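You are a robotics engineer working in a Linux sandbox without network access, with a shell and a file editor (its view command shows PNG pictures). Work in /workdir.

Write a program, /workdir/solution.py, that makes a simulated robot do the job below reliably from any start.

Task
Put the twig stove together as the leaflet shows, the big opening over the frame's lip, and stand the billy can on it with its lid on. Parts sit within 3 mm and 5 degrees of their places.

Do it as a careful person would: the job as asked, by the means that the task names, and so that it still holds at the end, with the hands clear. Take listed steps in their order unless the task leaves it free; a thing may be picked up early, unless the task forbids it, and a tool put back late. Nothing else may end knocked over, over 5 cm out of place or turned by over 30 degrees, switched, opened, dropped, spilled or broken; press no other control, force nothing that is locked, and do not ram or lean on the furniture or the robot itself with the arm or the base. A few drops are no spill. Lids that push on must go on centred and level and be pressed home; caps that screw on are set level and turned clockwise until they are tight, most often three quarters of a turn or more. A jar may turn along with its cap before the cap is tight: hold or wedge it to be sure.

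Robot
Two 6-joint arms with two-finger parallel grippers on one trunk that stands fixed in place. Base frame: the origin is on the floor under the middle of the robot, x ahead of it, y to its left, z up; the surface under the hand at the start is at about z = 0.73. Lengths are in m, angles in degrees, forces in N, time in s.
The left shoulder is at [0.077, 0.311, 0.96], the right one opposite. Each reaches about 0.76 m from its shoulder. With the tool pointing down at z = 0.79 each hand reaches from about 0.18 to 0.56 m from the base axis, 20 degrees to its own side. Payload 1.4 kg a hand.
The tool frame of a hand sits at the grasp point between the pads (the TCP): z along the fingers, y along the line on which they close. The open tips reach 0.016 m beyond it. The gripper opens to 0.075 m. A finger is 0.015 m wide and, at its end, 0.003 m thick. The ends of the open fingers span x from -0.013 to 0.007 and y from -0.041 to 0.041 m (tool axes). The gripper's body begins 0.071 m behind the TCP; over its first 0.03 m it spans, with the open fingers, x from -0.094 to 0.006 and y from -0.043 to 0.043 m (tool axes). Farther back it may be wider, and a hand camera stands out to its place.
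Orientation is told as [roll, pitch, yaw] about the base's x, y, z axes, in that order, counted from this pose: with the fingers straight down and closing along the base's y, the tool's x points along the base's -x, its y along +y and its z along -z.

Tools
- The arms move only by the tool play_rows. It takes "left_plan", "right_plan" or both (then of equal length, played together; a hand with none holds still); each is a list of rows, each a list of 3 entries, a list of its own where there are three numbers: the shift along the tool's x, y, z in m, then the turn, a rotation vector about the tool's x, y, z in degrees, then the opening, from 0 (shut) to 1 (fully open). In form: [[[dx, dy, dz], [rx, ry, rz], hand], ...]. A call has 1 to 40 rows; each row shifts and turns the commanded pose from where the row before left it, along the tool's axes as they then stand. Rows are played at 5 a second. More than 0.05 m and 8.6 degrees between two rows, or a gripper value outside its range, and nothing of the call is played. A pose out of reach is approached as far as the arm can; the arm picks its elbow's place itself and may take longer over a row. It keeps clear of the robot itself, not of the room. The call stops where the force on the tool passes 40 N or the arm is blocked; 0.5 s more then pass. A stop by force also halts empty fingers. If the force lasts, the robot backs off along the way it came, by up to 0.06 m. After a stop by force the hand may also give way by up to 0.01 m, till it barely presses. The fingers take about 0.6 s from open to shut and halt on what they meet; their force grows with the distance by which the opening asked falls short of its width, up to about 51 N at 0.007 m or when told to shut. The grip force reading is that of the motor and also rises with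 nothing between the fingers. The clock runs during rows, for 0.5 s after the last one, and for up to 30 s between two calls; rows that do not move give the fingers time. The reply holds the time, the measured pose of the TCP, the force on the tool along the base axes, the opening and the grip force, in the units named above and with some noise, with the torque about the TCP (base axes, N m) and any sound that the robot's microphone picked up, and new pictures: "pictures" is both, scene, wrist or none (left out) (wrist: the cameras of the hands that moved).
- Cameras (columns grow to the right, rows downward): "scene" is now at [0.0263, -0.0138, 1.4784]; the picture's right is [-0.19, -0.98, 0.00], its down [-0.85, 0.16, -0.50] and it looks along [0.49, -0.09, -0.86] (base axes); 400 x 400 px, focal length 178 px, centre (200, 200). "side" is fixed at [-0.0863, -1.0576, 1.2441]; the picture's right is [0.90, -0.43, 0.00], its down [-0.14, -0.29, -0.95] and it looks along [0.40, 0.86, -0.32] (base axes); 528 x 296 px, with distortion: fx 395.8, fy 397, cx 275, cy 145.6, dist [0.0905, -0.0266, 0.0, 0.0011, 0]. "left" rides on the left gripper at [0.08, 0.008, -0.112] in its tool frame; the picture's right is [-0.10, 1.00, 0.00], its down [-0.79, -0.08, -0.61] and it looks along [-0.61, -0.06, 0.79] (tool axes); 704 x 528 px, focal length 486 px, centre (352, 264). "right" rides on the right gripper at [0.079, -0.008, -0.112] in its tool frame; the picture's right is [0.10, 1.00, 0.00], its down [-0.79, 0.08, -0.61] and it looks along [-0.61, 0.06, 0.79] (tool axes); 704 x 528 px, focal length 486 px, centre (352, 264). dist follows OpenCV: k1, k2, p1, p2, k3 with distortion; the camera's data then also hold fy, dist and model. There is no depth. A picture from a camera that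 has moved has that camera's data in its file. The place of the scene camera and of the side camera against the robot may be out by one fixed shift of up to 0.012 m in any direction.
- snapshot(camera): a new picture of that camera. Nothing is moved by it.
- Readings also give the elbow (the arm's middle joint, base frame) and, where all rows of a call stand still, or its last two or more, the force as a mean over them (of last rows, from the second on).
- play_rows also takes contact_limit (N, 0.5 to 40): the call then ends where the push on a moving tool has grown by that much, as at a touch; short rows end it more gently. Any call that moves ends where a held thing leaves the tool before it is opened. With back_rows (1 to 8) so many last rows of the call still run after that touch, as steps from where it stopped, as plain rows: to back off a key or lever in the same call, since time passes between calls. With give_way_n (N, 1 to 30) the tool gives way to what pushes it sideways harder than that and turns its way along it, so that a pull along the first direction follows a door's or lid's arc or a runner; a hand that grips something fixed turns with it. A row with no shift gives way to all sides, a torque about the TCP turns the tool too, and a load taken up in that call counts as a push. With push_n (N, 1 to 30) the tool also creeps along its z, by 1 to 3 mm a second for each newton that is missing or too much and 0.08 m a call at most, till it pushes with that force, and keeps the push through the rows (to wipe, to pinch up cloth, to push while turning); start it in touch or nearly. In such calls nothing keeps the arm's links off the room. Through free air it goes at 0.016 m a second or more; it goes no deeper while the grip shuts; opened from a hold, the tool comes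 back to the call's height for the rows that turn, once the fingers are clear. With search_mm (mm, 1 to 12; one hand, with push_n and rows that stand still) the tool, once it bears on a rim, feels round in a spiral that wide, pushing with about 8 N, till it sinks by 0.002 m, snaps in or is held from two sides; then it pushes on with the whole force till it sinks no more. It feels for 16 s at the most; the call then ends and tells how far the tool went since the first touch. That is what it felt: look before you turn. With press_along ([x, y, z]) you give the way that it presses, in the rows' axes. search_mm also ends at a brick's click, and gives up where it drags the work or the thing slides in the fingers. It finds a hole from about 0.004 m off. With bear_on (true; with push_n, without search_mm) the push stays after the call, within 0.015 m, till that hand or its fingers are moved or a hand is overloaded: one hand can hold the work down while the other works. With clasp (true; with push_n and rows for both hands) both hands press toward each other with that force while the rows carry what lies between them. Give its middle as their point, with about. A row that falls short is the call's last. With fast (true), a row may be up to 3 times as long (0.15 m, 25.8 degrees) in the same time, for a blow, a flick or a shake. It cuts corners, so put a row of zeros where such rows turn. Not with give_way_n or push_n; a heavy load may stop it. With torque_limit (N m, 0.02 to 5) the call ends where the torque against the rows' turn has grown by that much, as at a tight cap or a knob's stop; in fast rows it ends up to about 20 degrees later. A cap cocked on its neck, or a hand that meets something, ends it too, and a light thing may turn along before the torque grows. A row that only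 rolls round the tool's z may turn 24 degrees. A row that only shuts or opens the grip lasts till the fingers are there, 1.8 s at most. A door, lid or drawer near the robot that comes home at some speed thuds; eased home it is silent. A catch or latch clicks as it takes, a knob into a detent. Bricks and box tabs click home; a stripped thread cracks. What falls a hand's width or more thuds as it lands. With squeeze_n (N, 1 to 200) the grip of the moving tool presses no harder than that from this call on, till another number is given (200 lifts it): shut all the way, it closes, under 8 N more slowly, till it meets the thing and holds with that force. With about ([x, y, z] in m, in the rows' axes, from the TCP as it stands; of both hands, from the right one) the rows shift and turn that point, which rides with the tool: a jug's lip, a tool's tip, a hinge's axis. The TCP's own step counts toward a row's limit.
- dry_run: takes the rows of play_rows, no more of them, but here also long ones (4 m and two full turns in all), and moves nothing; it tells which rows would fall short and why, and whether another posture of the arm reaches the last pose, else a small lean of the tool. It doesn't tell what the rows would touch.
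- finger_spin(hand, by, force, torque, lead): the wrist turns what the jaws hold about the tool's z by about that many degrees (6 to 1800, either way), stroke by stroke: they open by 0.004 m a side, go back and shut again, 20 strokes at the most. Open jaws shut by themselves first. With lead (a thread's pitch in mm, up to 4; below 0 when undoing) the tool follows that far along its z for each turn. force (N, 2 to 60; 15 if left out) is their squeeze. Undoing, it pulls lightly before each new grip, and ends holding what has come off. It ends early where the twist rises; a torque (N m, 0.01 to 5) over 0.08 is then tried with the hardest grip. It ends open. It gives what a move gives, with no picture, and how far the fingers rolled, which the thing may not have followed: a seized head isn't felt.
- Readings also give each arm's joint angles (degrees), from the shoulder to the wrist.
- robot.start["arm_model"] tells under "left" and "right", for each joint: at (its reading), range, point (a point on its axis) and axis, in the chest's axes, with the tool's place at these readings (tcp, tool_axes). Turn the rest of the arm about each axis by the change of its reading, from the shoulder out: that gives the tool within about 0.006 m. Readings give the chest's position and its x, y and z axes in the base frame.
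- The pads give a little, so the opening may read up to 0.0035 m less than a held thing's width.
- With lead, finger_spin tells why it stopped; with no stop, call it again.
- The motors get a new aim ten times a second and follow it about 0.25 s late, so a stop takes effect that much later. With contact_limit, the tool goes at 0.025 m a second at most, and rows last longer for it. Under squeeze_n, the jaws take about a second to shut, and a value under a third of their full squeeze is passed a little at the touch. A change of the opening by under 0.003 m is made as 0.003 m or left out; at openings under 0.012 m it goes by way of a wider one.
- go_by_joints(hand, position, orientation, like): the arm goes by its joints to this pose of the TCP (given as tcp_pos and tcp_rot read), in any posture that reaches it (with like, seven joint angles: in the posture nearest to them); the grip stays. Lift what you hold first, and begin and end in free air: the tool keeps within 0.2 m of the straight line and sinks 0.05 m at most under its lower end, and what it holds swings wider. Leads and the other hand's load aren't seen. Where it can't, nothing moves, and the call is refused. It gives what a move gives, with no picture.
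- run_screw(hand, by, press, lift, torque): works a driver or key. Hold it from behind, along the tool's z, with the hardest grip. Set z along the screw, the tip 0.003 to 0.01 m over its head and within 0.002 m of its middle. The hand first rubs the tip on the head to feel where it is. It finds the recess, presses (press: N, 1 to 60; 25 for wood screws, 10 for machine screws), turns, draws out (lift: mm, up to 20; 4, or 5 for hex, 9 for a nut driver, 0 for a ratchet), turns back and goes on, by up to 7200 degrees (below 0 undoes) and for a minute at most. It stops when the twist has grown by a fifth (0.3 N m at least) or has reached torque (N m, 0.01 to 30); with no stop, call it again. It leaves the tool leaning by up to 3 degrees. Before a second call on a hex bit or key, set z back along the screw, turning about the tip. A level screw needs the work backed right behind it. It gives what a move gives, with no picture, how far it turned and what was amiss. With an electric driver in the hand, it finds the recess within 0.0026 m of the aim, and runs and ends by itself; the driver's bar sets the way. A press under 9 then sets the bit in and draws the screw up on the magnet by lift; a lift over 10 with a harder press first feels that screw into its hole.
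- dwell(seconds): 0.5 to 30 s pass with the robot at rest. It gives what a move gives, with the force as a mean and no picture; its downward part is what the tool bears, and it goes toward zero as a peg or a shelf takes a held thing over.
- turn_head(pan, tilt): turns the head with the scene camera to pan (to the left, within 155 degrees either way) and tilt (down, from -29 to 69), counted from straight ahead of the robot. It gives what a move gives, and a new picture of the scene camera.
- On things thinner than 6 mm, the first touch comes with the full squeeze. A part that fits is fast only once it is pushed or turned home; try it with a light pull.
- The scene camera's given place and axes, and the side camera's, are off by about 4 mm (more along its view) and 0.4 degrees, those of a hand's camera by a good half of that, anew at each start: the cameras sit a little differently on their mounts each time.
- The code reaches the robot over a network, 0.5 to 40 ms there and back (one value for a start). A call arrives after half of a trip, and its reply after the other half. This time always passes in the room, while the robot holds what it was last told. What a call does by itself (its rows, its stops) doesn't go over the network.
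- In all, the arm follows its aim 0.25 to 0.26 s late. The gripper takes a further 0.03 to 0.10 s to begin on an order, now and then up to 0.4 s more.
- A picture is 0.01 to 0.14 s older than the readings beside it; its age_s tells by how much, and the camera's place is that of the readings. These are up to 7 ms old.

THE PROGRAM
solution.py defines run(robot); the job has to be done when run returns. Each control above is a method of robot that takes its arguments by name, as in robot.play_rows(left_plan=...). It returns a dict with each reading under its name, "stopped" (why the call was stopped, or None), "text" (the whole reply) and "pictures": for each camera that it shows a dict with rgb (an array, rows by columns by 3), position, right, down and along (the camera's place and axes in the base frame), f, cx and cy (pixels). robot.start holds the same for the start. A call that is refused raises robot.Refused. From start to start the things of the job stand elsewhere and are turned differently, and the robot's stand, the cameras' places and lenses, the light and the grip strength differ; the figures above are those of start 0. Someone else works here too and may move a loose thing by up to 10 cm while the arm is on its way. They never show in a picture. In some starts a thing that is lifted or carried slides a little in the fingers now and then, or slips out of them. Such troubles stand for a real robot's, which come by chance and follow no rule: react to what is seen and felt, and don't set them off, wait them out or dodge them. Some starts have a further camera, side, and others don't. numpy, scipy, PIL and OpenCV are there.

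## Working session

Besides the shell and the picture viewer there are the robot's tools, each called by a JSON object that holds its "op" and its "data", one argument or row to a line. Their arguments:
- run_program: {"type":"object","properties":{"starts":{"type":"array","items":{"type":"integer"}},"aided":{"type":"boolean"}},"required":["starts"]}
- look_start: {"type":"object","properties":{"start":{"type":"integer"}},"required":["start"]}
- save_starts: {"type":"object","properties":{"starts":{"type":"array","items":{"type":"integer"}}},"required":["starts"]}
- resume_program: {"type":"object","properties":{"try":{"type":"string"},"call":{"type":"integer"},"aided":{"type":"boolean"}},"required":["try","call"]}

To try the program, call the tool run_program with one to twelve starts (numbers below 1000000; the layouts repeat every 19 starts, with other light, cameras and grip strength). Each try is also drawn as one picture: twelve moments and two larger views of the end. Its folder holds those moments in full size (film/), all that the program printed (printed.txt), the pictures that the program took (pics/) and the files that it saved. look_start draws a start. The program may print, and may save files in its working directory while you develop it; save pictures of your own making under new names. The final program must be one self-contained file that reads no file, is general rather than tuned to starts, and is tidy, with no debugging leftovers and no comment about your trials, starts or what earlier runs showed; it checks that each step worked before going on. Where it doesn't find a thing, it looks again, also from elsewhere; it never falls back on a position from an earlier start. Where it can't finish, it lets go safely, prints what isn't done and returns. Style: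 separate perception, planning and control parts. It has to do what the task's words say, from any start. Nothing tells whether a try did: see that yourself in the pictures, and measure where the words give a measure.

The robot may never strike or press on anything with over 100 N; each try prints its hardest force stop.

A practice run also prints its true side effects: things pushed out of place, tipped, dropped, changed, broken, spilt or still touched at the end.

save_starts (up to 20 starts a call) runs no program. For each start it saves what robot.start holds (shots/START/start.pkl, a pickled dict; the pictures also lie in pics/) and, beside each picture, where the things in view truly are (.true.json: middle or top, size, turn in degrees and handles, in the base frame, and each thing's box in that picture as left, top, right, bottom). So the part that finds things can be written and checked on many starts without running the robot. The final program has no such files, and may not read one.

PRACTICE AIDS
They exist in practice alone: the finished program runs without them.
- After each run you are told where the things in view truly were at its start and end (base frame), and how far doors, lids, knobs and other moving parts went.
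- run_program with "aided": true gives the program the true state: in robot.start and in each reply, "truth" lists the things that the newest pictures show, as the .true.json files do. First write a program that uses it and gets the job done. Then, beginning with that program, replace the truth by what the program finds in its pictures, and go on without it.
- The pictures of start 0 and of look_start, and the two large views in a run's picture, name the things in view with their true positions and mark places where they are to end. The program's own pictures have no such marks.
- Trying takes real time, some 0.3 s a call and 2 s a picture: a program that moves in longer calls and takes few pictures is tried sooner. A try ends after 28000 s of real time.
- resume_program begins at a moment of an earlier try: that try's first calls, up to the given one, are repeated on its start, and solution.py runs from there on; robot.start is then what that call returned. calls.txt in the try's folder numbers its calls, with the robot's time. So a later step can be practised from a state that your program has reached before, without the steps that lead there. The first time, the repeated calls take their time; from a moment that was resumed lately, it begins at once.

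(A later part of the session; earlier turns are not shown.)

```bash
cd /workdir; cat src/06_* src/06x*
```

```text
# ======================================================================================================
# Perception: one Kalman filter over the places of the things and the errors of the arms
# ======================================================================================================

SEEN_PLAINLY, SEEN_WELL, SEEN = 0.75, 0.62, 0.48     # share of a model's edge points that meet an edge
FEWEST_POINTS = 35
SURPRISE = 22
FIT_FLOOR, GROUP_FLOOR = spread(0.15, 0.1), spread(1.0, 0.7)
RANGE_ERROR = 0.0025                                 # of a fit, along the line of sight
SEARCH_FLOOR, ANY_ROUND_TURN = spread(0.8, 0.6), spread(0, (0, 0, 3))
PINCHED_FLAT, PINCHED_ROUND = spread((1.5, 0.4, 1.5), (0.6, 1.5, 0.6)), spread((2.5, 1, 2.5), 3.5)
UNKNOWN_PLACE = spread((16, 16, 0.5), (0.15, 0.15, 8))


def on_bench_spread(millimetres, degrees):
    return spread((millimetres, millimetres, 0.01), (0.01, 0.01, degrees))


def nearest_turn(part, place):
    """Of the poses in which a part looks as it does at place, the nearest to its own."""
    period = 360 / part.shape.symmetry if part.shape.symmetry else 1e-6
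    return place @ turn('z', period * round(yaw_of(inverse(place) @ part.pose) / period))


def seat_error(part, base, seat):
    return motion_between(nearest_turn(part, base.pose @ seat), part.pose)


class Body:
    """Something rigid whose pose is estimated against its parent (None: the base frame)."""

    def __init__(self, parent, local, covariance):
        self.parent, self.local, self.prior = parent, local, covariance

    @property
    def pose(self):
        return self.local if self.parent is None else self.parent.pose @ self.local

    def slopes(self):
        return adjoint(self.pose)

    def correct(self, change):
        self.local = self.local @ twist(change)


class Thing(Body):
    """A part of the kit or a holder. It is lost until a hand camera has found it."""

    def __init__(self, name, shape, blob, holder=None, slot=None):
        super().__init__(holder, np.eye(4) if slot is None else slot, spread((1.5, 0.6, 0.5), (1.5, 0.4, 0.5)))
        self.name, self.shape, self.blob, self.lost = name, shape, blob, holder is None
        self.holder, self.home = holder, slot            # where it is kept: on a holder, or (None) on the bench
        self.grip = None                                 # the tool's pose, in its axes, when it was last pinched

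    @property
    def root(self):
        return self.parent.root if isinstance(self.parent, Thing) else self

    @property
    def on_bench(self):
        return self.parent is None

    @property
    def fallen(self):
        return self.on_bench and self.shape.sheet

    @property
    def in_hand(self):
        return not self.on_bench and self.root is self

    def about_pads(self, covariance):
        """A held thing's covariance from one that is given about the pads, in the tool's axes."""
        carry = adjoint(inverse(self.local) @ shift(z=PAD_MIDDLE))
        return carry @ covariance @ carry.T

    @property
    def slip(self):
        """How far the thing may have shifted when it is not where it is expected."""
        if self.in_hand:
            return self.about_pads(spread((5, 1, 5), (5, 8, 5) if self.shape.rounds else (2, 8, 2)))
        return on_bench_spread(7, 5) if self.on_bench and not self.fallen else spread(2.5, 2.5)


class Arm:
    """An arm's readings and how they err: each joint has an offset, sags under weight and has play."""
    OFFSET, SAG, PLAY = slice(0, 6), slice(6, 12), slice(12, 18)
    PLAY_SPREAD = np.array([0.11, 0.14, 0.08, 0.15, 0.1, 0.06]) * DEG
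    JOLT = np.diag(np.r_[np.zeros(12), 3 * PLAY_SPREAD] ** 2)
    parent = None

    def __init__(self, side, tool, picture):
        self.side, self.read, self.opening, self.lens = side, backward(side, tool)[0], 1.0, picture
        self.errors = np.r_[np.zeros(6), np.array([0, 0.7, 1.5, 4.5, 4.5, 0]) * DEG, np.zeros(6)]
        self.prior = np.diag(np.r_[np.array([1, 1.3, 1.3, 2.2, 1.6, 2.2, 0, 0.7, 2, 1.5, 2, 0]) * DEG,
                                   self.PLAY_SPREAD] ** 2)
        self.mount = inverse(tool) @ camera_pose(picture)
        self.tool = Body(self, np.eye(4), spread(2, 0.05))
        self.camera = Body(self.tool, self.mount, spread((1.7, 1.7, 2.5), 0.2))
        self.correct(0)

    def error_at(self, joints):
        errors = self.errors
        return errors[self.OFFSET] + errors[self.SAG] * gravity_levers(self.side, joints) + errors[self.PLAY]

    def solve(self, tools):
        """True joint angles for true poses of the tool, and their slack."""
        return backward(self.side, tools @ inverse(self.tool.local), self.errors[self.OFFSET])

    def slopes(self):
        columns = jacobian(self.side, self.joints)
        return np.hstack([columns, columns * gravity_levers(self.side, self.joints), columns])

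    def correct(self, change):
        self.errors = self.errors + change
        self.joints = self.read + self.error_at(self.read + self.errors[self.OFFSET])
        self.pose = forward(self.side, self.joints).tool


class World:
    """The estimates of all bodies with their joint covariance."""

    def __init__(self, arms, things):
        self.arms, self.things = arms, things
        bodies = [body for arm in arms for body in (arm, arm.tool, arm.camera)] + things
        ends = np.cumsum([len(body.prior) for body in bodies])
        self.index = {body: slice(end - len(body.prior), end) for body, end in zip(bodies, ends)}
        self.covariance = np.zeros((ends[-1], ends[-1]))
        for body in bodies:
            self.loosen(body, body.prior)

    def other(self, arm):
        return self.arms[arm is self.arms[0]]

    def family(self, thing):
        """A thing and all that it carries."""
        return [thing] + [member for child in self.things if child.parent is thing for member in self.family(child)]

    def held(self, arm):
        return next((thing for thing in self.things if thing.parent is arm.tool), None)

    def members(self, things):
        return [(thing.shape, inverse(things[0].pose) @ thing.pose) for thing in things]

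    def scene(self):
        """The poses of the things that are neither lost nor in a hand."""
        return {thing: thing.pose for thing in self.things if thing.root.on_bench and not thing.root.lost}

    def load(self, arm):
        """Balls, in the tool's axes, that stand for what an arm holds."""
        held = self.held(arm)
        points = [apply(held.local @ at, shape.skeleton) for shape, at in self.members(self.family(held))] if held else []
        return np.pad(np.vstack(points + [np.zeros((0, 3))]), ((0, 0), (0, 1)), constant_values=2 * MM)

    def _slopes(self, body, against):
        """How a body's small motion against another, in its own axes, depends on the state."""
        result = np.zeros((6, len(self.covariance)))
        for link, sign in ((body, 1), (against, -1)):
            while link is not None:
                result[:, self.index[link]] += sign * link.slopes()
                link = link.parent
        return adjoint(inverse(body.pose)) @ result

    def doubt(self, body, against):
        slopes = self._slopes(body, against)
        return slopes @ self.covariance @ slopes.T

    def loosen(self, body, covariance):
        self.covariance[self.index[body], self.index[body]] += covariance

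    def put(self, thing, parent, local, covariance):
        """Starts a thing's estimate afresh."""
        thing.parent, thing.local = parent, local
        self.covariance[self.index[thing]] = self.covariance[:, self.index[thing]] = 0
        self.loosen(thing, covariance)

    def lose(self, thing, near):
        """Takes in that a thing has to be looked for on the bench, near a pose."""
        self.put(thing, None, upright(near), UNKNOWN_PLACE)
        thing.lost = True

    def attach(self, thing, parent, covariance):
        """From now on a thing goes with this parent; covariance tells how far it may shift as that begins."""
        change = np.eye(len(self.covariance))
        change[self.index[thing]] = self._slopes(thing, parent)
        thing.local, thing.parent = thing.pose if parent is None else inverse(parent.pose) @ thing.pose, parent
        self.covariance = change @ self.covariance @ change.T
        self.loosen(thing, covariance)

    def take_reading(self, arm, tool):
        """Follows an arm to a new reading; the farther a joint has turned, the less is known of its play."""
        read = backward(arm.side, tool)[0]
        travel, arm.read = abs(read - arm.read), read
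        kept = np.r_[np.ones(12), np.exp(-travel / (20 * DEG))]
        self.covariance[self.index[arm]] *= kept[:, None]
        self.covariance[:, self.index[arm]] *= kept
        self.loosen(arm, np.diag(np.r_[np.zeros(12), arm.PLAY_SPREAD ** 2 * (1 - np.exp(-travel / (2 * DEG)))]))
        arm.correct(arm.errors * (kept - 1))

    def pinch(self, arm, part, grip):
        """From now on a part goes with a hand, whose pads have centred it and turned it flat to them."""
        in_plane = motion_between(grip, inverse(part.pose) @ arm.tool.pose) * (1, 0, 1, 0, 1, 0)
        part.parent, part.local, part.grip = arm.tool, inverse(grip @ twist(in_plane)), grip
        self.put(part, arm.tool, part.local, part.about_pads(PINCHED_ROUND if part.shape.rounds else PINCHED_FLAT))

    def _weighing(self, slopes, information, floor):
        return np.linalg.inv(np.eye(6) + information @ (slopes @ self.covariance @ slopes.T + floor))

    def _update(self, slopes, information, evidence, floor):
        gain = self.covariance @ slopes.T
        weighed = gain @ self._weighing(slopes, information, floor)
        self.covariance = self.covariance - weighed @ information @ gain.T
        self.covariance = (self.covariance + self.covariance.T) / 2
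        for body, index in self.index.items():
            body.correct(weighed[index] @ evidence)

    def absorb(self, arm, thing, fit, floor):
        """Takes in a fit. If it is a surprise, the thing may have slipped or an arm's joints may have given."""
        evidence = fit.information @ motion_between(inverse(arm.camera.pose) @ thing.pose, fit.pose) + fit.pull
        off = np.linalg.solve(fit.information + np.linalg.inv(spread(30, 20)), evidence)
        ray = RANGE_ERROR * np.r_[inverse(fit.pose)[:3, 3], 0, 0, 0]
        slopes, floor = self._slopes(thing, arm.camera), floor + np.outer(ray, ray)
        if off @ self._weighing(slopes, fit.information, floor) @ fit.information @ off > SURPRISE:
            self.loosen(thing, thing.slip)
            for suspect in self.arms:
                self.loosen(suspect, Arm.JOLT * (abs(slopes[:, self.index[suspect]]).max() > MM))
        self._update(slopes, fit.information, evidence, floor)

    def bed(self, part, base, seat, play):
        """Takes in that a part lies in its seat within play, if that agrees with what was seen; tells if so."""
        off = motion_between(part.pose, nearest_turn(part, base.pose @ seat))
        slopes, information = self._slopes(part, base), np.linalg.inv(play)
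        agrees = off @ self._weighing(slopes, information, 0) @ information @ off < SURPRISE
        if agrees:
            self._update(slopes, information, information @ off, 0)
        return agrees

    def screen(self, arm, camera, apart):
        """A test of which points (axes of that camera pose) the other arm or things not in apart hide."""
        other = self.other(arm)
        centres, radii = arm_balls(other.side, other.joints, other.opening)
        centres = apply(inverse(camera), centres)
        solids = [(thing.shape, inverse(thing.pose) @ camera) for thing in self.things
                  if thing not in apart and not thing.root.lost]

        def blocked(points):
            along = np.clip(points @ centres.T / (points ** 2).sum(1, keepdims=True), 0, 1)
            hidden = (np.linalg.norm(along[..., None] * points[:, None] - centres, axis=2) < radii + MM).any(1)
            for shape, place in solids:
                hidden |= shape.hides(place[:3, 3], apply(place, points))
            return hidden

        return blocked

    def shown(self, arm, camera, group, members=None):
        """The edges of a group, or of members in its stead, that a hand camera would see from a pose."""
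        return visible_edges(arm.lens, free_view(arm.lens, arm.mount, arm.opening), inverse(camera) @ group[0].pose,
                             members or self.members(group), self.screen(arm, camera, group))


class Sighting:
    """One picture of a hand camera, compared with the world and taken into it."""

    def __init__(self, world, arm, picture):
        self.world, self.arm = world, arm
        world.take_reading(arm, camera_pose(picture) @ inverse(arm.mount))
        self.photo = Photo(picture, free_view(picture, arm.mount, arm.opening))

    def _in_camera(self, thing):
        return inverse(self.arm.camera.pose) @ thing.pose

    def follow(self, group):
        """The evidence that a rigid group is near its expected place: above 0 for it, below 0 against it."""
        thing, world, photo = group[0], self.world, self.photo
        members, expected = world.members(group), self._in_camera(thing)
        count = len(world.shown(self.arm, self.arm.camera.pose, group).points)
        if count < FEWEST_POINTS:
            return 0.0
        blocked = world.screen(self.arm, self.arm.camera.pose, group)
        near = 3 * world.doubt(thing, self.arm.camera) + SEARCH_FLOOR + ANY_ROUND_TURN * bool(thing.shape.rounds)
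        fit, edge_on = photo.match(members, [expected], near, blocked), thing.shape.edge_on(inverse(expected)[:3, 3])
        if fit.share < SEEN_WELL and not edge_on:
            wide = photo.match(members, [expected], near + thing.slip, blocked)
            if wide.share > SEEN_WELL and wide.count > 2 * FEWEST_POINTS and wide.merit > 1.3 * fit.merit + 5:
                fit = wide
        if fit.share < SEEN:
            return (fit.share - SEEN_WELL) * count * (count > 2 * FEWEST_POINTS and not (edge_on and thing.in_hand))
        if not edge_on and fit.count >= FEWEST_POINTS:
            world.absorb(self.arm, thing, fit, FIT_FLOOR if len(group) == 1 else GROUP_FLOOR)
        return 1.0 if edge_on else (fit.share - CHANCE_HITS) * fit.count

    def check(self, focus):
        """Follows all groups in view, then the things in focus one by one. Tells the evidence for each."""
        evidence = {}
        for root in dict.fromkeys(thing.root for thing in focus + self.world.things if not thing.root.lost):
            group = self.world.family(root)
            evidence[root] = self.follow(group)
            if len(group) > 1 and evidence[root]:
                for thing in group:
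                    if (thing in focus or evidence[root] < 0) and (thing is root or evidence[root] > 0):
                        evidence[thing] = max(self.follow([thing]), evidence.get(thing, -np.inf))
        return evidence

    def search(self, thing):
        """Looks for a lost thing on the bench near its guessed place, at any turn; tells how well it shows."""
        world, shape, group = self.world, thing.shape, self.world.family(thing)
        members, blocked = world.members(group), world.screen(self.arm, self.arm.camera.pose, group)
        count = 24 // shape.symmetry if shape.symmetry else 1
        guesses = [self._in_camera(thing) @ turn('z', 15 * k) for k in range(count)]
        fit = self.photo.match(members, guesses, world.doubt(thing, self.arm.camera) + SEARCH_FLOOR, blocked)
        for _ in range(2 * bool(fit.count and shape.look_alikes)):
            others = [self.photo.match(members, [fit.pose @ other], spread((5, 5, 2), (1.5, 1.5, 3)), blocked)
                      for other in shape.look_alikes]
            best = max([fit] + others, key=lambda fit: fit.merit)
            if best is fit:
                break
            fit = best
        if fit.share < (SEEN + SEEN_WELL) / 2 or fit.count < 2 * FEWEST_POINTS:
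            return 0.0
        world.put(thing, None, upright(self.arm.camera.pose @ fit.pose), UNKNOWN_PLACE)
        world.absorb(self.arm, thing, fit, GROUP_FLOOR)
        return fit.share

    def search_hand(self, thing):
        """Looks for a held thing at any swing about the pads. Tells whether it is as expected; None if it is not seen."""
        world, pads, camera = self.world, shift(z=PAD_MIDDLE), self.arm.camera.pose
        guesses = [inverse(camera) @ thing.parent.pose @ pads @ turn('y', angle) @ inverse(thing.grip @ pads)
                   for angle in range(0, 360, 15)]
        guesses = [guess for guess in guesses if not thing.shape.edge_on(inverse(guess)[:3, 3])]
        group = world.family(thing)
        fit = self.photo.match(world.members(group), guesses, 2 * thing.slip + spread(3, 1), world.screen(self.arm, camera, group))
        if fit.share < SEEN_WELL or fit.count < 2 * FEWEST_POINTS:
            return None
        as_expected = gap(fit.pose, self._in_camera(thing)) < 15 * MM
        if not as_expected:
            world.put(thing, thing.parent, inverse(thing.parent.pose) @ camera @ fit.pose, 2 * thing.slip)
        world.absorb(self.arm, thing, fit, FIT_FLOOR)
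        return as_expected

    def mark_turn(self, thing):
        """By how many degrees a thing's lip or handle shows turned from where it is expected, or None."""
        mark, place = thing.shape.mark, self._in_camera(thing)
        blocked = self.world.screen(self.arm, self.arm.camera.pose, self.world.family(thing))

        def hidden(points):
            return blocked(points) | mark.rest.hides(inverse(place)[:3, 3], apply(inverse(place), points))

        guesses = [place @ turn('z', 360 * k / mark.turns) for k in range(mark.turns)]
        play = spread(0.8, (0.4, 0.4, 0.3 * mark.turns))
        fit = self.photo.match([(mark.shape, np.eye(4))], guesses, play, hidden)
        return yaw_of(inverse(place) @ fit.pose) if fit.share > SEEN and fit.merit > 6 else None


# ======================================================================================================
# Perception: a plate or a bar that has fallen, and may lie or lean in any way
# ======================================================================================================

FALL_RADIUS = 0.15
FALL_AREA = Shape()
FALL_AREA.cylinder(130, (0, 30))
LOW_THING = 35 * MM                                  # a sheet lies on lower things and leans against higher ones


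def support_heights(solids, points):
    """The height of the bench, or of the low solids on it, under each of these points."""
    low, size = points.reshape(-1, 3).min(0)[:2], 2 * MM
    cells = ((points[..., :2] - low) / size).astype(int)
    heights = np.full(cells.reshape(-1, 2).max(0) + 1, BENCH_Z, np.float32)
    for shape, place in solids:
        for box in shape.boxes:
            corners = apply(place, np.array(list(itertools.product(*box))))
            if corners[:, 2].max() < BENCH_Z + LOW_THING:
                outline, mask = ((corners[:, :2] - low) / size).astype(np.int32), np.zeros(heights.shape, np.uint8)
                cv2.fillConvexPoly(mask, cv2.convexHull(outline[:, ::-1].copy()), 1)
                heights = np.maximum(heights, mask * corners[:, 2].max())
    return heights[cells[..., 0], cells[..., 1]]


def face_points(shape, across, up):
    """Points on a sheet's middle plane, from its middle, at these shares of its half width and half height."""
    return np.column_stack([across, np.zeros(len(across)), up]) * shape.half


def lying_poses(shape, solids, spot, count, random):
    """Random poses of a sheet's middle around a spot: flat, aslant or on edge, and let down till they touch."""
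    kind = random.random(count)
    steep = kind > 0.7
    tilt = np.where(steep, np.minimum(random.uniform(25, 110, count), 90), random.uniform(0, 25, count) * (kind > 0.15))
    spin = np.where(steep, 90 * random.integers(0, 2, count), random.uniform(0, 180, count))
    heading, bearing = random.uniform(0, 360, (2, count))
    places = np.tile(np.eye(4), (count, 1, 1))
    places[:, :3, :3] = Rotation.from_euler('ZXY', np.column_stack([heading, 90 - tilt, spin]), degrees=True).as_matrix()
    places[:, :2, 3] = spot + np.column_stack(_turned(FALL_RADIUS * random.random(count) ** 0.6, 0, bearing * DEG))
    points = apply(places, face_points(shape, *np.mgrid[-1:1:5j, -1:1:5j].reshape(2, -1)))
    places[:, 2, 3] = (support_heights(solids, points) - points[..., 2]).max(1) + MM
    return places


class FallenSheet:
    """Finds a sheet in several pictures at once, by the edges that the known things do not account for."""

    def __init__(self, world, part, random):
        self.world, self.part, self.random, self.views = world, part, random, []

    def add(self, sighting):
        world, arm, photo = self.world, sighting.arm, sighting.photo
        known = np.zeros(photo.free.shape, np.uint8)
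        for thing in world.scene():
            edges = world.shown(arm, arm.camera.pose, [thing])
            for pixel, along in zip(edges.pixels, 3 * edges.normals[:, ::-1] * (-1, 1)):
                cv2.line(known, *(tuple(np.round(pixel + way).astype(int)) for way in (along, -along)), 1, 5)
        self.views.append((photo, Photo(photo.picture, photo.free & (known == 0)), arm.camera.pose,
                           world.screen(arm, arm.camera.pose, [self.part])))

    @staticmethod
    def _facing(places):
        """How much a view counts, from poses in its camera's axes: seen edge on, a sheet fits any long line."""
        cosines = (places[..., :3, 1] * places[..., :3, 3]).sum(-1) / np.linalg.norm(places[..., :3, 3], axis=-1)
        return np.clip(4 * abs(cosines) - 0.6, 0, 1)

    def _scores(self, places, level):
        """How well the outline fits at many poses. All four sides have to, for the bench has long seams."""
        corners, total = face_points(self.part.shape, (-1, 1, 1, -1), (-1, -1, 1, 1)), 0
        for _, unknown, camera, _ in self.views:
            seen = inverse(camera) @ places
            total = total + self._facing(seen)[:, None] * unknown.side_scores(apply(seen, corners), level)
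        return np.log(np.maximum(total, 0) / len(self.views) + 0.04) @ np.sqrt(self.part.shape.half[[0, 2, 0, 2]])

    def _climb(self, place):
        best = place[None]
        for level, size in ((3, 6), (2, 4), (2, 3), (1, 2), (1, 1.2), (0, 0.8), (0, 0.5)):
            steps = twist(self.random.normal(size=(400, 6)) * size * np.repeat([MM, 1.2 * DEG], 3))
            trials = np.vstack([best, best[np.arange(400) % len(best)] @ steps])
            best = trials[np.argsort(-self._scores(trials, level))[:8]]
        return best[0]

    def _outlines(self, spot):
        """The few poses around a spot at which the sheet's outline meets most edges."""
        solids, kept = solids_of(self.world.scene()), []
        for _ in range(12):
            places = lying_poses(self.part.shape, solids, spot, 40000, self.random)
            kept.append(places[np.argsort(-self._scores(places, 2))[:50]])
        climbed = [self._climb(place) for place in self._distinct(np.vstack(kept), 2, 40)]
        return self._distinct(np.array(climbed), 0, 5)

    def _distinct(self, places, level, count):
        """The best of these poses, leaving out those that lie close to a better one."""
        places, kept = places[np.argsort(-self._scores(places, level))], []
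        while len(places) and len(kept) < count:
            kept.append(places[0])
            places = places[np.linalg.norm(places[:, :3, 3] - places[0, :3, 3], axis=1) > 6 * MM]
        return kept

    def _merit(self, place, play):
        """By how many edge points a view shows the sheet about there, beyond those that chance explains."""
        total = 0
        for photo, _, camera, blocked in self.views:
            seen = inverse(camera) @ place
            fit = photo.match([(self.part.shape, np.eye(4))], [seen], play, blocked)
            total += self._facing(seen @ self.part.shape.middle) * fit.count * (fit.share - SEEN)
        return total / len(self.views)

    def likeliest(self, spot, places):
        """The merit, parent and pose that suit the pictures best: one of places, or lying around a spot."""
        shape = self.part.shape
        turns = (0, 180) if shape is BAR else (0, 90, 180, 270)
        rated = [(self._merit(local, spread(1, 1)), None, local) if parent is None else
                 (1.2 * self._merit(parent.pose @ local, spread(1.5, (4, 1, 1))) + 8, parent, local)
                 for parent, local in places + [(None, place @ turn('y', angle) @ inverse(shape.middle))
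                                                for place in self._outlines(spot) for angle in turns]]
        return max(rated, key=lambda option: option[0])
```

```bash
cd /workdir; sed -n 1,290p src/07_*
```

```text
# ======================================================================================================
# Planning: clearance and routes
# ======================================================================================================

ROUTE_MARGIN = 22 * MM
FAR_ENOUGH = 50 * MM
KIT_HEIGHT = 0.11
NEIGHBOUR_GAP = 0.165
MAP_CELL, MAP_CORNER, MAP_SIZE = 2 * MM, np.array([0.1, -0.6]), np.array([400, 600])
PARKED = {side: backward(side, shift(0.27, y, 1.0) @ TOOL_DOWN)[0] for side, y in ((LEFT, 0.42), (RIGHT, -0.42))}


class Patch:
    """The kit's own part of the bench. Beside and behind it stand other people's things and the leaflet."""

    def __init__(self, footprints, bare_to=0.0):
        points, middles = np.vstack(footprints), [(f[:, 1].min() + f[:, 1].max()) / 2 for f in footprints]
        sides, cells = ConvexHull(points).equations, MAP_CORNER + MAP_CELL * np.indices(MAP_SIZE).transpose(1, 2, 0)
        self.rim = 22 * MM - (cells @ sides[:, :2].T + sides[:, 2]).max(-1)
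        left, right = max(max(middles) + NEIGHBOUR_GAP, bare_to) / MM, (min(middles) - NEIGHBOUR_GAP) / MM
        bench, back, wide = BENCH_Z / MM, points[:, 0].max() / MM + 15, (-2000, 2000)
        self.surroundings = room = Shape()
        room.bulk((200, 2000), (left, 2000), (0, bench + 30))
        room.bulk((470, 2000), (left, 2000), (0, bench + 195))
        room.bulk((200, 2000), (right, -2000), (0, bench + 195))
        for height in range(0, 400, 50):
            room.bulk((back + 0.35 * height, 2000), wide, (0, bench + height + 50))
        room.bulk((-2000, 140), wide, (0, 900))                                        # the robot's stand
        room.bulk((-2000, 70), (-90, 90), (0, 2000))                                   # and its neck

    def room(self, solids, points):
        """How far points are, seen from above, from solids and from the patch's rim; below 0 beyond them."""
        def cells(places):
            return np.clip((places[..., :2] - MAP_CORNER) / MAP_CELL + 0.5, 0, MAP_SIZE - 1).astype(np.int32)

        free = np.ones(MAP_SIZE, np.uint8)
        for shape, place in solids:
            cv2.fillConvexPoly(free, cv2.convexHull(cells(apply(place, shape.points))[:, ::-1].copy()), 0)
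        outside, inside = (cv2.distanceTransform(part, cv2.DIST_L2, 5) for part in (free, 1 - free))
        return np.minimum((outside - inside) * MAP_CELL, self.rim)[tuple(np.moveaxis(cells(points), -1, 0))]


def distance_to(solids, points):
    """Distance of points from solids, which are (shape, pose), as far as it matters."""
    result = np.full(points.shape[:-1], 2.2 * FAR_ENOUGH)
    for shape, place in solids:
        local = apply(inverse(place), points.reshape(-1, 3)).reshape(points.shape)
        near = np.maximum(shape.points.min(0) - local, local - shape.points.max(0)).max(-1) < result
        result[near] = np.minimum(result[near], shape.distance(local[near]))
    return result


def solids_of(scene, but=()):
    return [(thing.shape, place) for thing, place in scene.items() if thing not in but]


class Space:
    """The room that one arm has among solids, at one opening of its fingers and with one load.

    The hand is meant to work near the close solids, so its distance from those counts fourfold.
    """

    def __init__(self, patch, arm, solids, opening, close=(), load=(), other_arm=None, floor=BENCH_Z):
        self.patch, self.arm, self.solids, self.opening = patch, arm, solids, opening
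        self.close, self.load, self.other_arm, self.floor = close, load, other_arm, floor

    def clearance(self, joints):
        centres, radii = arm_balls(self.arm.side, joints, self.opening, self.load)
        distance = np.minimum(distance_to(self.solids, centres), self.patch.surroundings.distance(centres))
        distance = np.minimum(distance, centres[..., 2] - self.floor)
        if self.other_arm:
            between = cdist(centres.reshape(-1, 3), self.other_arm[0]) - self.other_arm[1] - 15 * MM
            distance = np.minimum(distance, between.min(1).reshape(distance.shape))
        distance = np.minimum(distance - radii, 4 * (distance_to(self.close, centres) - radii))
        return np.minimum(distance.min(-1), FAR_ENOUGH)


def joint_line(side, a, b, step):
    """Postures from a (left out) to b, the hand moving by about step between them."""
    ends = forward(side, np.array([a, b])).tool[:, :3, 3]
    count = int(np.ceil((np.linalg.norm(ends[1] - ends[0]) + 0.2 * abs(b - a).max()) / step))
    return np.linspace(a, b, max(count, 1) + 1)[1:]


def plan_route(space, goal, random):
    """Corner postures of a short clear way to goal, or None: a lazily checked random roadmap."""
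    arm, ends = space.arm, np.array([space.arm.joints, goal])
    tools, end_clearance = forward(arm.side, ends).tool, space.clearance(ends)

    def clear(joints):
        away = cdist(forward(arm.side, joints).tool[:, :3, 3], tools[:, :3, 3])
        return space.clearance(joints) > np.minimum((end_clearance - 2 * MM + 0.15 * away).min(1), ROUTE_MARGIN)

    if clear(joint_line(arm.side, *ends, 8 * MM)).all():
        return [goal]
    rises = [raised(tool, height) for tool in tools for height in (0.02, 0.05, 0.09, 0.13, 0.18)]
    scattered = tools[np.arange(200) % 2] @ twist(random.normal(size=(200, 6)) * np.repeat([0, 10 * DEG], 3))
    scattered[:, :3, 3] += random.normal(size=(200, 3)) * (0.05, 0.07, 0.05) + (-0.03, 0, 0.07)
    joints, slack = arm.solve(np.vstack([rises, scattered]))
    nodes = np.vstack([joints[slack > 2], PARKED[arm.side]])
    nodes = np.vstack([ends, nodes[clear(nodes)]])
    tips = forward(arm.side, nodes).tool[:, :3, 3]
    cost, checked = cdist(tips, tips) + 0.15 * cdist(nodes, nodes) + 0.02, set()
    for _ in range(1000):
        towards_goal, way = dijkstra(cost, indices=1, return_predecessors=True)[1], [0]
        if towards_goal[0] < 0:
            break
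        while way[-1] != 1:
            way.append(towards_goal[way[-1]])
        for a, b in zip(way, way[1:]):
            if (a, b) not in checked and not clear(joint_line(arm.side, nodes[a], nodes[b], 8 * MM)).all():
                cost[a, b] = cost[b, a] = 0
                break
            checked.add((a, b))
        else:
            return nodes[way[1:]]
    return None


# ======================================================================================================
# Planning: grips, and which arm takes which part to which seat
# ======================================================================================================

Grips = namedtuple('Grips', 'tools tilts widths opening rise')
Step = namedtuple('Step', 'parts base seats fitting')
Fitting = namedtuple('Fitting', 'depth push leeway hang play')
Move = namedtuple('Move', 'merit arm part grip seat')

HOVER = 12 * MM
CAN_SWIVEL = 6                                       # degrees by which the can may turn in the fingers
THINNEST = 0.6 * MM                                  # of what the fingers may hold
AMPLE, PLENTY, GOOD, USABLE = 16, 12, 7, 1.5         # merits: a move's least slack, or clearance in mm


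def grips(anchors, width, opening, rise, tilts=(-8, 0, 10, 20, 28, 36, 43, 50, 56)):
    """Tool poses in a thing's axes that pinch it across y at each anchor, from either end, at each tilt."""
    cases = list(itertools.product(anchors, (0, 180), tilts))
    tools = [anchor @ turn('z', flip) @ turn('y', -tilt) @ TOOL_DOWN @ shift(z=-PAD_MIDDLE)
             for anchor, flip, tilt in cases]
    return Grips(np.array(tools), np.array([abs(tilt) for *_, tilt in cases]),
                 (max(THINNEST, (width - 4) * MM), (width + 4) * MM), opening * MM / FULL_OPENING, rise * MM)


PLATE_GRIPS = grips([shift(x * MM, 0, 87 * MM) for x in (-20, 0, 20)], width=2, opening=24, rise=34)
GRIPS = {
    FEED_PLATE: PLATE_GRIPS,
    VENT_PLATE: PLATE_GRIPS,
    GRATE: grips([shift(z=32 * MM) @ turn('z', 90)], width=6, opening=28, rise=30),
    BAR: grips([shift(z=22 * MM)], width=2, opening=22, rise=26),
    CAN: grips([turn('z', a) @ shift(0, 42.5 * MM, 57 * MM) for a in range(0, 360, 20)], width=5, opening=28, rise=34),
    LID: grips([shift(z=24 * MM) @ turn('z', a) for a in range(0, 180, 20)], width=19, opening=44, rise=30),
    FRAME: grips([turn('z', a) @ shift(52 * MM, 52 * MM, 58 * MM) @ turn('z', b)
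                  for a in range(0, 360, 90) for b in (0, 90)], width=13, opening=40, rise=66),
}


def equal_turns(shape, any_turn=False):
    """The turns about its own axis in which a part may take its seat."""
    every = 20 if any_turn or not shape.symmetry else 360 // shape.symmetry
    return np.array([turn('z', angle) for angle in range(0, 360, every)])


def lift_out(part, scene):
    """How far a part has to rise to be clear of what it stands in or on."""
    heights = np.arange(26, 130, 4) * MM
    points = apply(scene[part], part.shape.skeleton) + heights[:, None, None] * (0, 0, 1)
    below = [(part.parent.shape, scene[part.parent])] if part.parent in scene else []
    return heights[np.argmax(distance_to(below, points).min(1) > HOVER)]


def merits(arm, tools, heights, space=None):
    """The merit of each tool pose with the vertical way over it: reach, and clearance if a space is given."""
    joints, slack = arm.solve(tools[..., None, :, :] + [shift(z=height) - np.eye(4) for height in heights])
    merit = np.minimum(slack.min(-1), AMPLE)
    within = merit > 0
    if space and within.any():
        merit[within] = np.minimum(merit[within], space.clearance(joints[within]).min(-1) / MM)
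    return merit


def nearness(sites):
    """By how much a site lowers merits: far out, the hands are less steady and the cameras see less."""
    return np.clip(1 - (sites[..., 0, 3] - 0.5) / 0.16, 0.35, 1)


class MovePlanner:
    """Rates the ways in which the arms can take parts to their seats in a scene, real or imagined."""

    def __init__(self, world, patch):
        self.world, self.patch = world, patch

    def workspace(self, arm, part, solids, place):
        """The room for a hand that handles a part, close to the solids that stand at a place."""
        close, others = [], []
        for shape, at in solids:
            (close if np.linalg.norm((at - place)[:2, 3]) < 80 * MM else others).append((shape, at))
        return Space(self.patch, arm, others, GRIPS[part.shape].opening, close)

    def picks(self, arm, part, scene):
        """The grips in which an arm can take up a part, or the one in which it holds it, and their merits."""
        if part not in scene and part.parent is arm.tool:
            by_edges = part.shape.sheet and abs(part.local[1, 1]) < 0.7
            return inverse(part.local)[None], np.array([-1 if by_edges else AMPLE])
        if part not in scene:
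            return np.zeros((0, 4, 4)), np.zeros(0)
        options = GRIPS[part.shape]
        heights = np.linspace(0, max(options.rise, lift_out(part, scene)), 3)
        space = self.workspace(arm, part, solids_of(scene), scene[part.root])
        merit = merits(arm, scene[part] @ options.tools, heights, space)
        merit = np.minimum(merit, AMPLE - 0.002 * options.tilts ** 2)
        return options.tools[merit > 0], merit[merit > 0]

    def ease(self, part, scene):
        """The mean merit of the nine best grips on a part, since a seat may suit only some of them."""
        return np.sort(np.concatenate([self.picks(arm, part, scene)[1] for arm in self.world.arms]))[-9:].sum() / 9

    def moves(self, step, scene, any_turn=False):
        """The best way to share out a step's parts among its seats, as a list of moves."""
        table = {}
        for part in step.parts:
            picks = {arm: self.picks(arm, part, scene) for arm in self.world.arms}
            for k in range(len(step.seats)):
                table[part, k] = max((self.move(arm, part, picks[arm], step, k, scene, any_turn) for arm in picks),
                                     key=lambda move: move.merit)
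        choices = [[table[pair] for pair in zip(step.parts, order)]
                   for order in itertools.permutations(range(len(step.seats)))]
        return max(choices, key=lambda moves: min(m.merit for m in moves) + 0.1 * sum(m.merit for m in moves))

    def move(self, arm, part, picks, step, k, scene, any_turn=False):
        """The best way for an arm to take a part, in one of these grips, to a step's seat number k."""
        (tools, picking), base = picks, scene[step.base]
        if not len(tools):
            return Move(-100, arm, part, None, step.seats[k])
        seats = step.seats[k] @ equal_turns(part.shape, any_turn and part.shape is CAN)
        placing = (base @ seats[:, None] @ tools).reshape(-1, 4, 4)
        heights = np.linspace(0, max(step.fitting.depth + HOVER, GRIPS[part.shape].rise), 4)
        reach = np.minimum(merits(arm, placing, heights), np.tile(picking, len(seats)))
        if part.shape is CAN and part in scene:
            within = reach > 0
            for angle in (-CAN_SWIVEL, CAN_SWIVEL):
                swivelled = (base @ seats[:, None] @ turn('z', angle) @ tools).reshape(-1, 4, 4)[within]
                reach[within] = np.clip(merits(arm, swivelled, heights) + 4, reach[within] / 3, reach[within])
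        best = np.argsort(-reach)[:40]
        beside = [(part.shape, base @ seat) for seat in step.seats[:k] + step.seats[k + 1:]]
        space = self.workspace(arm, part, solids_of(scene, [part]) + beside, base)
        merit = np.minimum(reach[best], merits(arm, placing[best], heights, space))
        turned, grip = divmod(best[merit.argmax()], len(tools))
        return Move(merit.max(), arm, part, tools[grip], seats[turned])

    def needs_both_hands(self, part, step, scene):
        """Whether a sheet can be seated, but in none of the grips in which it can be taken from its holder."""
        scene, tools = {**scene, part: part.holder.pose @ part.home}, GRIPS[part.shape].tools

        def best(picks):
            return max(self.move(arm, part, picks(arm), step, k, scene).merit
                       for arm in self.world.arms for k in range(len(step.seats)))

        return best(lambda arm: self.picks(arm, part, scene)) <= 0 < best(lambda _: (tools, np.full(len(tools), AMPLE)))

    def rehearse(self, steps, scene, enough=0.0):
        """The least merit of all moves of these steps; the count ends once it is under enough."""
        scene, least, share = dict(scene), AMPLE, nearness(scene[steps[0].base])
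        for step in steps:
            for move in self.moves(step, scene, any_turn=True):
                scene[move.part], least = scene[step.base] @ move.seat, min(least, share * move.merit)
            if least < enough:
                break
        return least

    def reach(self, step, scene, bases):
        """By reach alone, a step's merit for each of many places of its base."""
        table = np.full((len(step.parts), len(step.seats), len(bases)), -1.0)
        scene = {thing: scene[thing] for thing in scene if thing.root in [part.root for part in step.parts]}
        for arm in self.world.arms:
            picks = [self.picks(arm, part, scene) for part in step.parts]
            tools = np.vstack([tools for tools, _ in picks])
            if not len(tools):
                continue
            tools, index = np.unique(tools, axis=0, return_inverse=True)
            shares = np.split(index.ravel(), np.cumsum([len(picking) for _, picking in picks]))
            for (k, seat), turned in itertools.product(enumerate(step.seats), equal_turns(step.parts[0].shape)):
                near = np.linalg.norm((bases @ seat)[:, :2, 3] - SHOULDER[arm.side][:2], axis=1) < 0.68
                placing = merits(arm, bases[near, None] @ (seat @ turned @ tools), [step.fitting.depth + HOVER])
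                for row, share, (_, picking) in zip(table[:, k], shares, picks):
                    row[near] = np.maximum(row[near], np.minimum(placing[:, share], picking).max(1, initial=-1))
        return np.max([table[range(len(order)), order].min(0)
                       for order in itertools.permutations(range(len(step.seats)))], 0)
```

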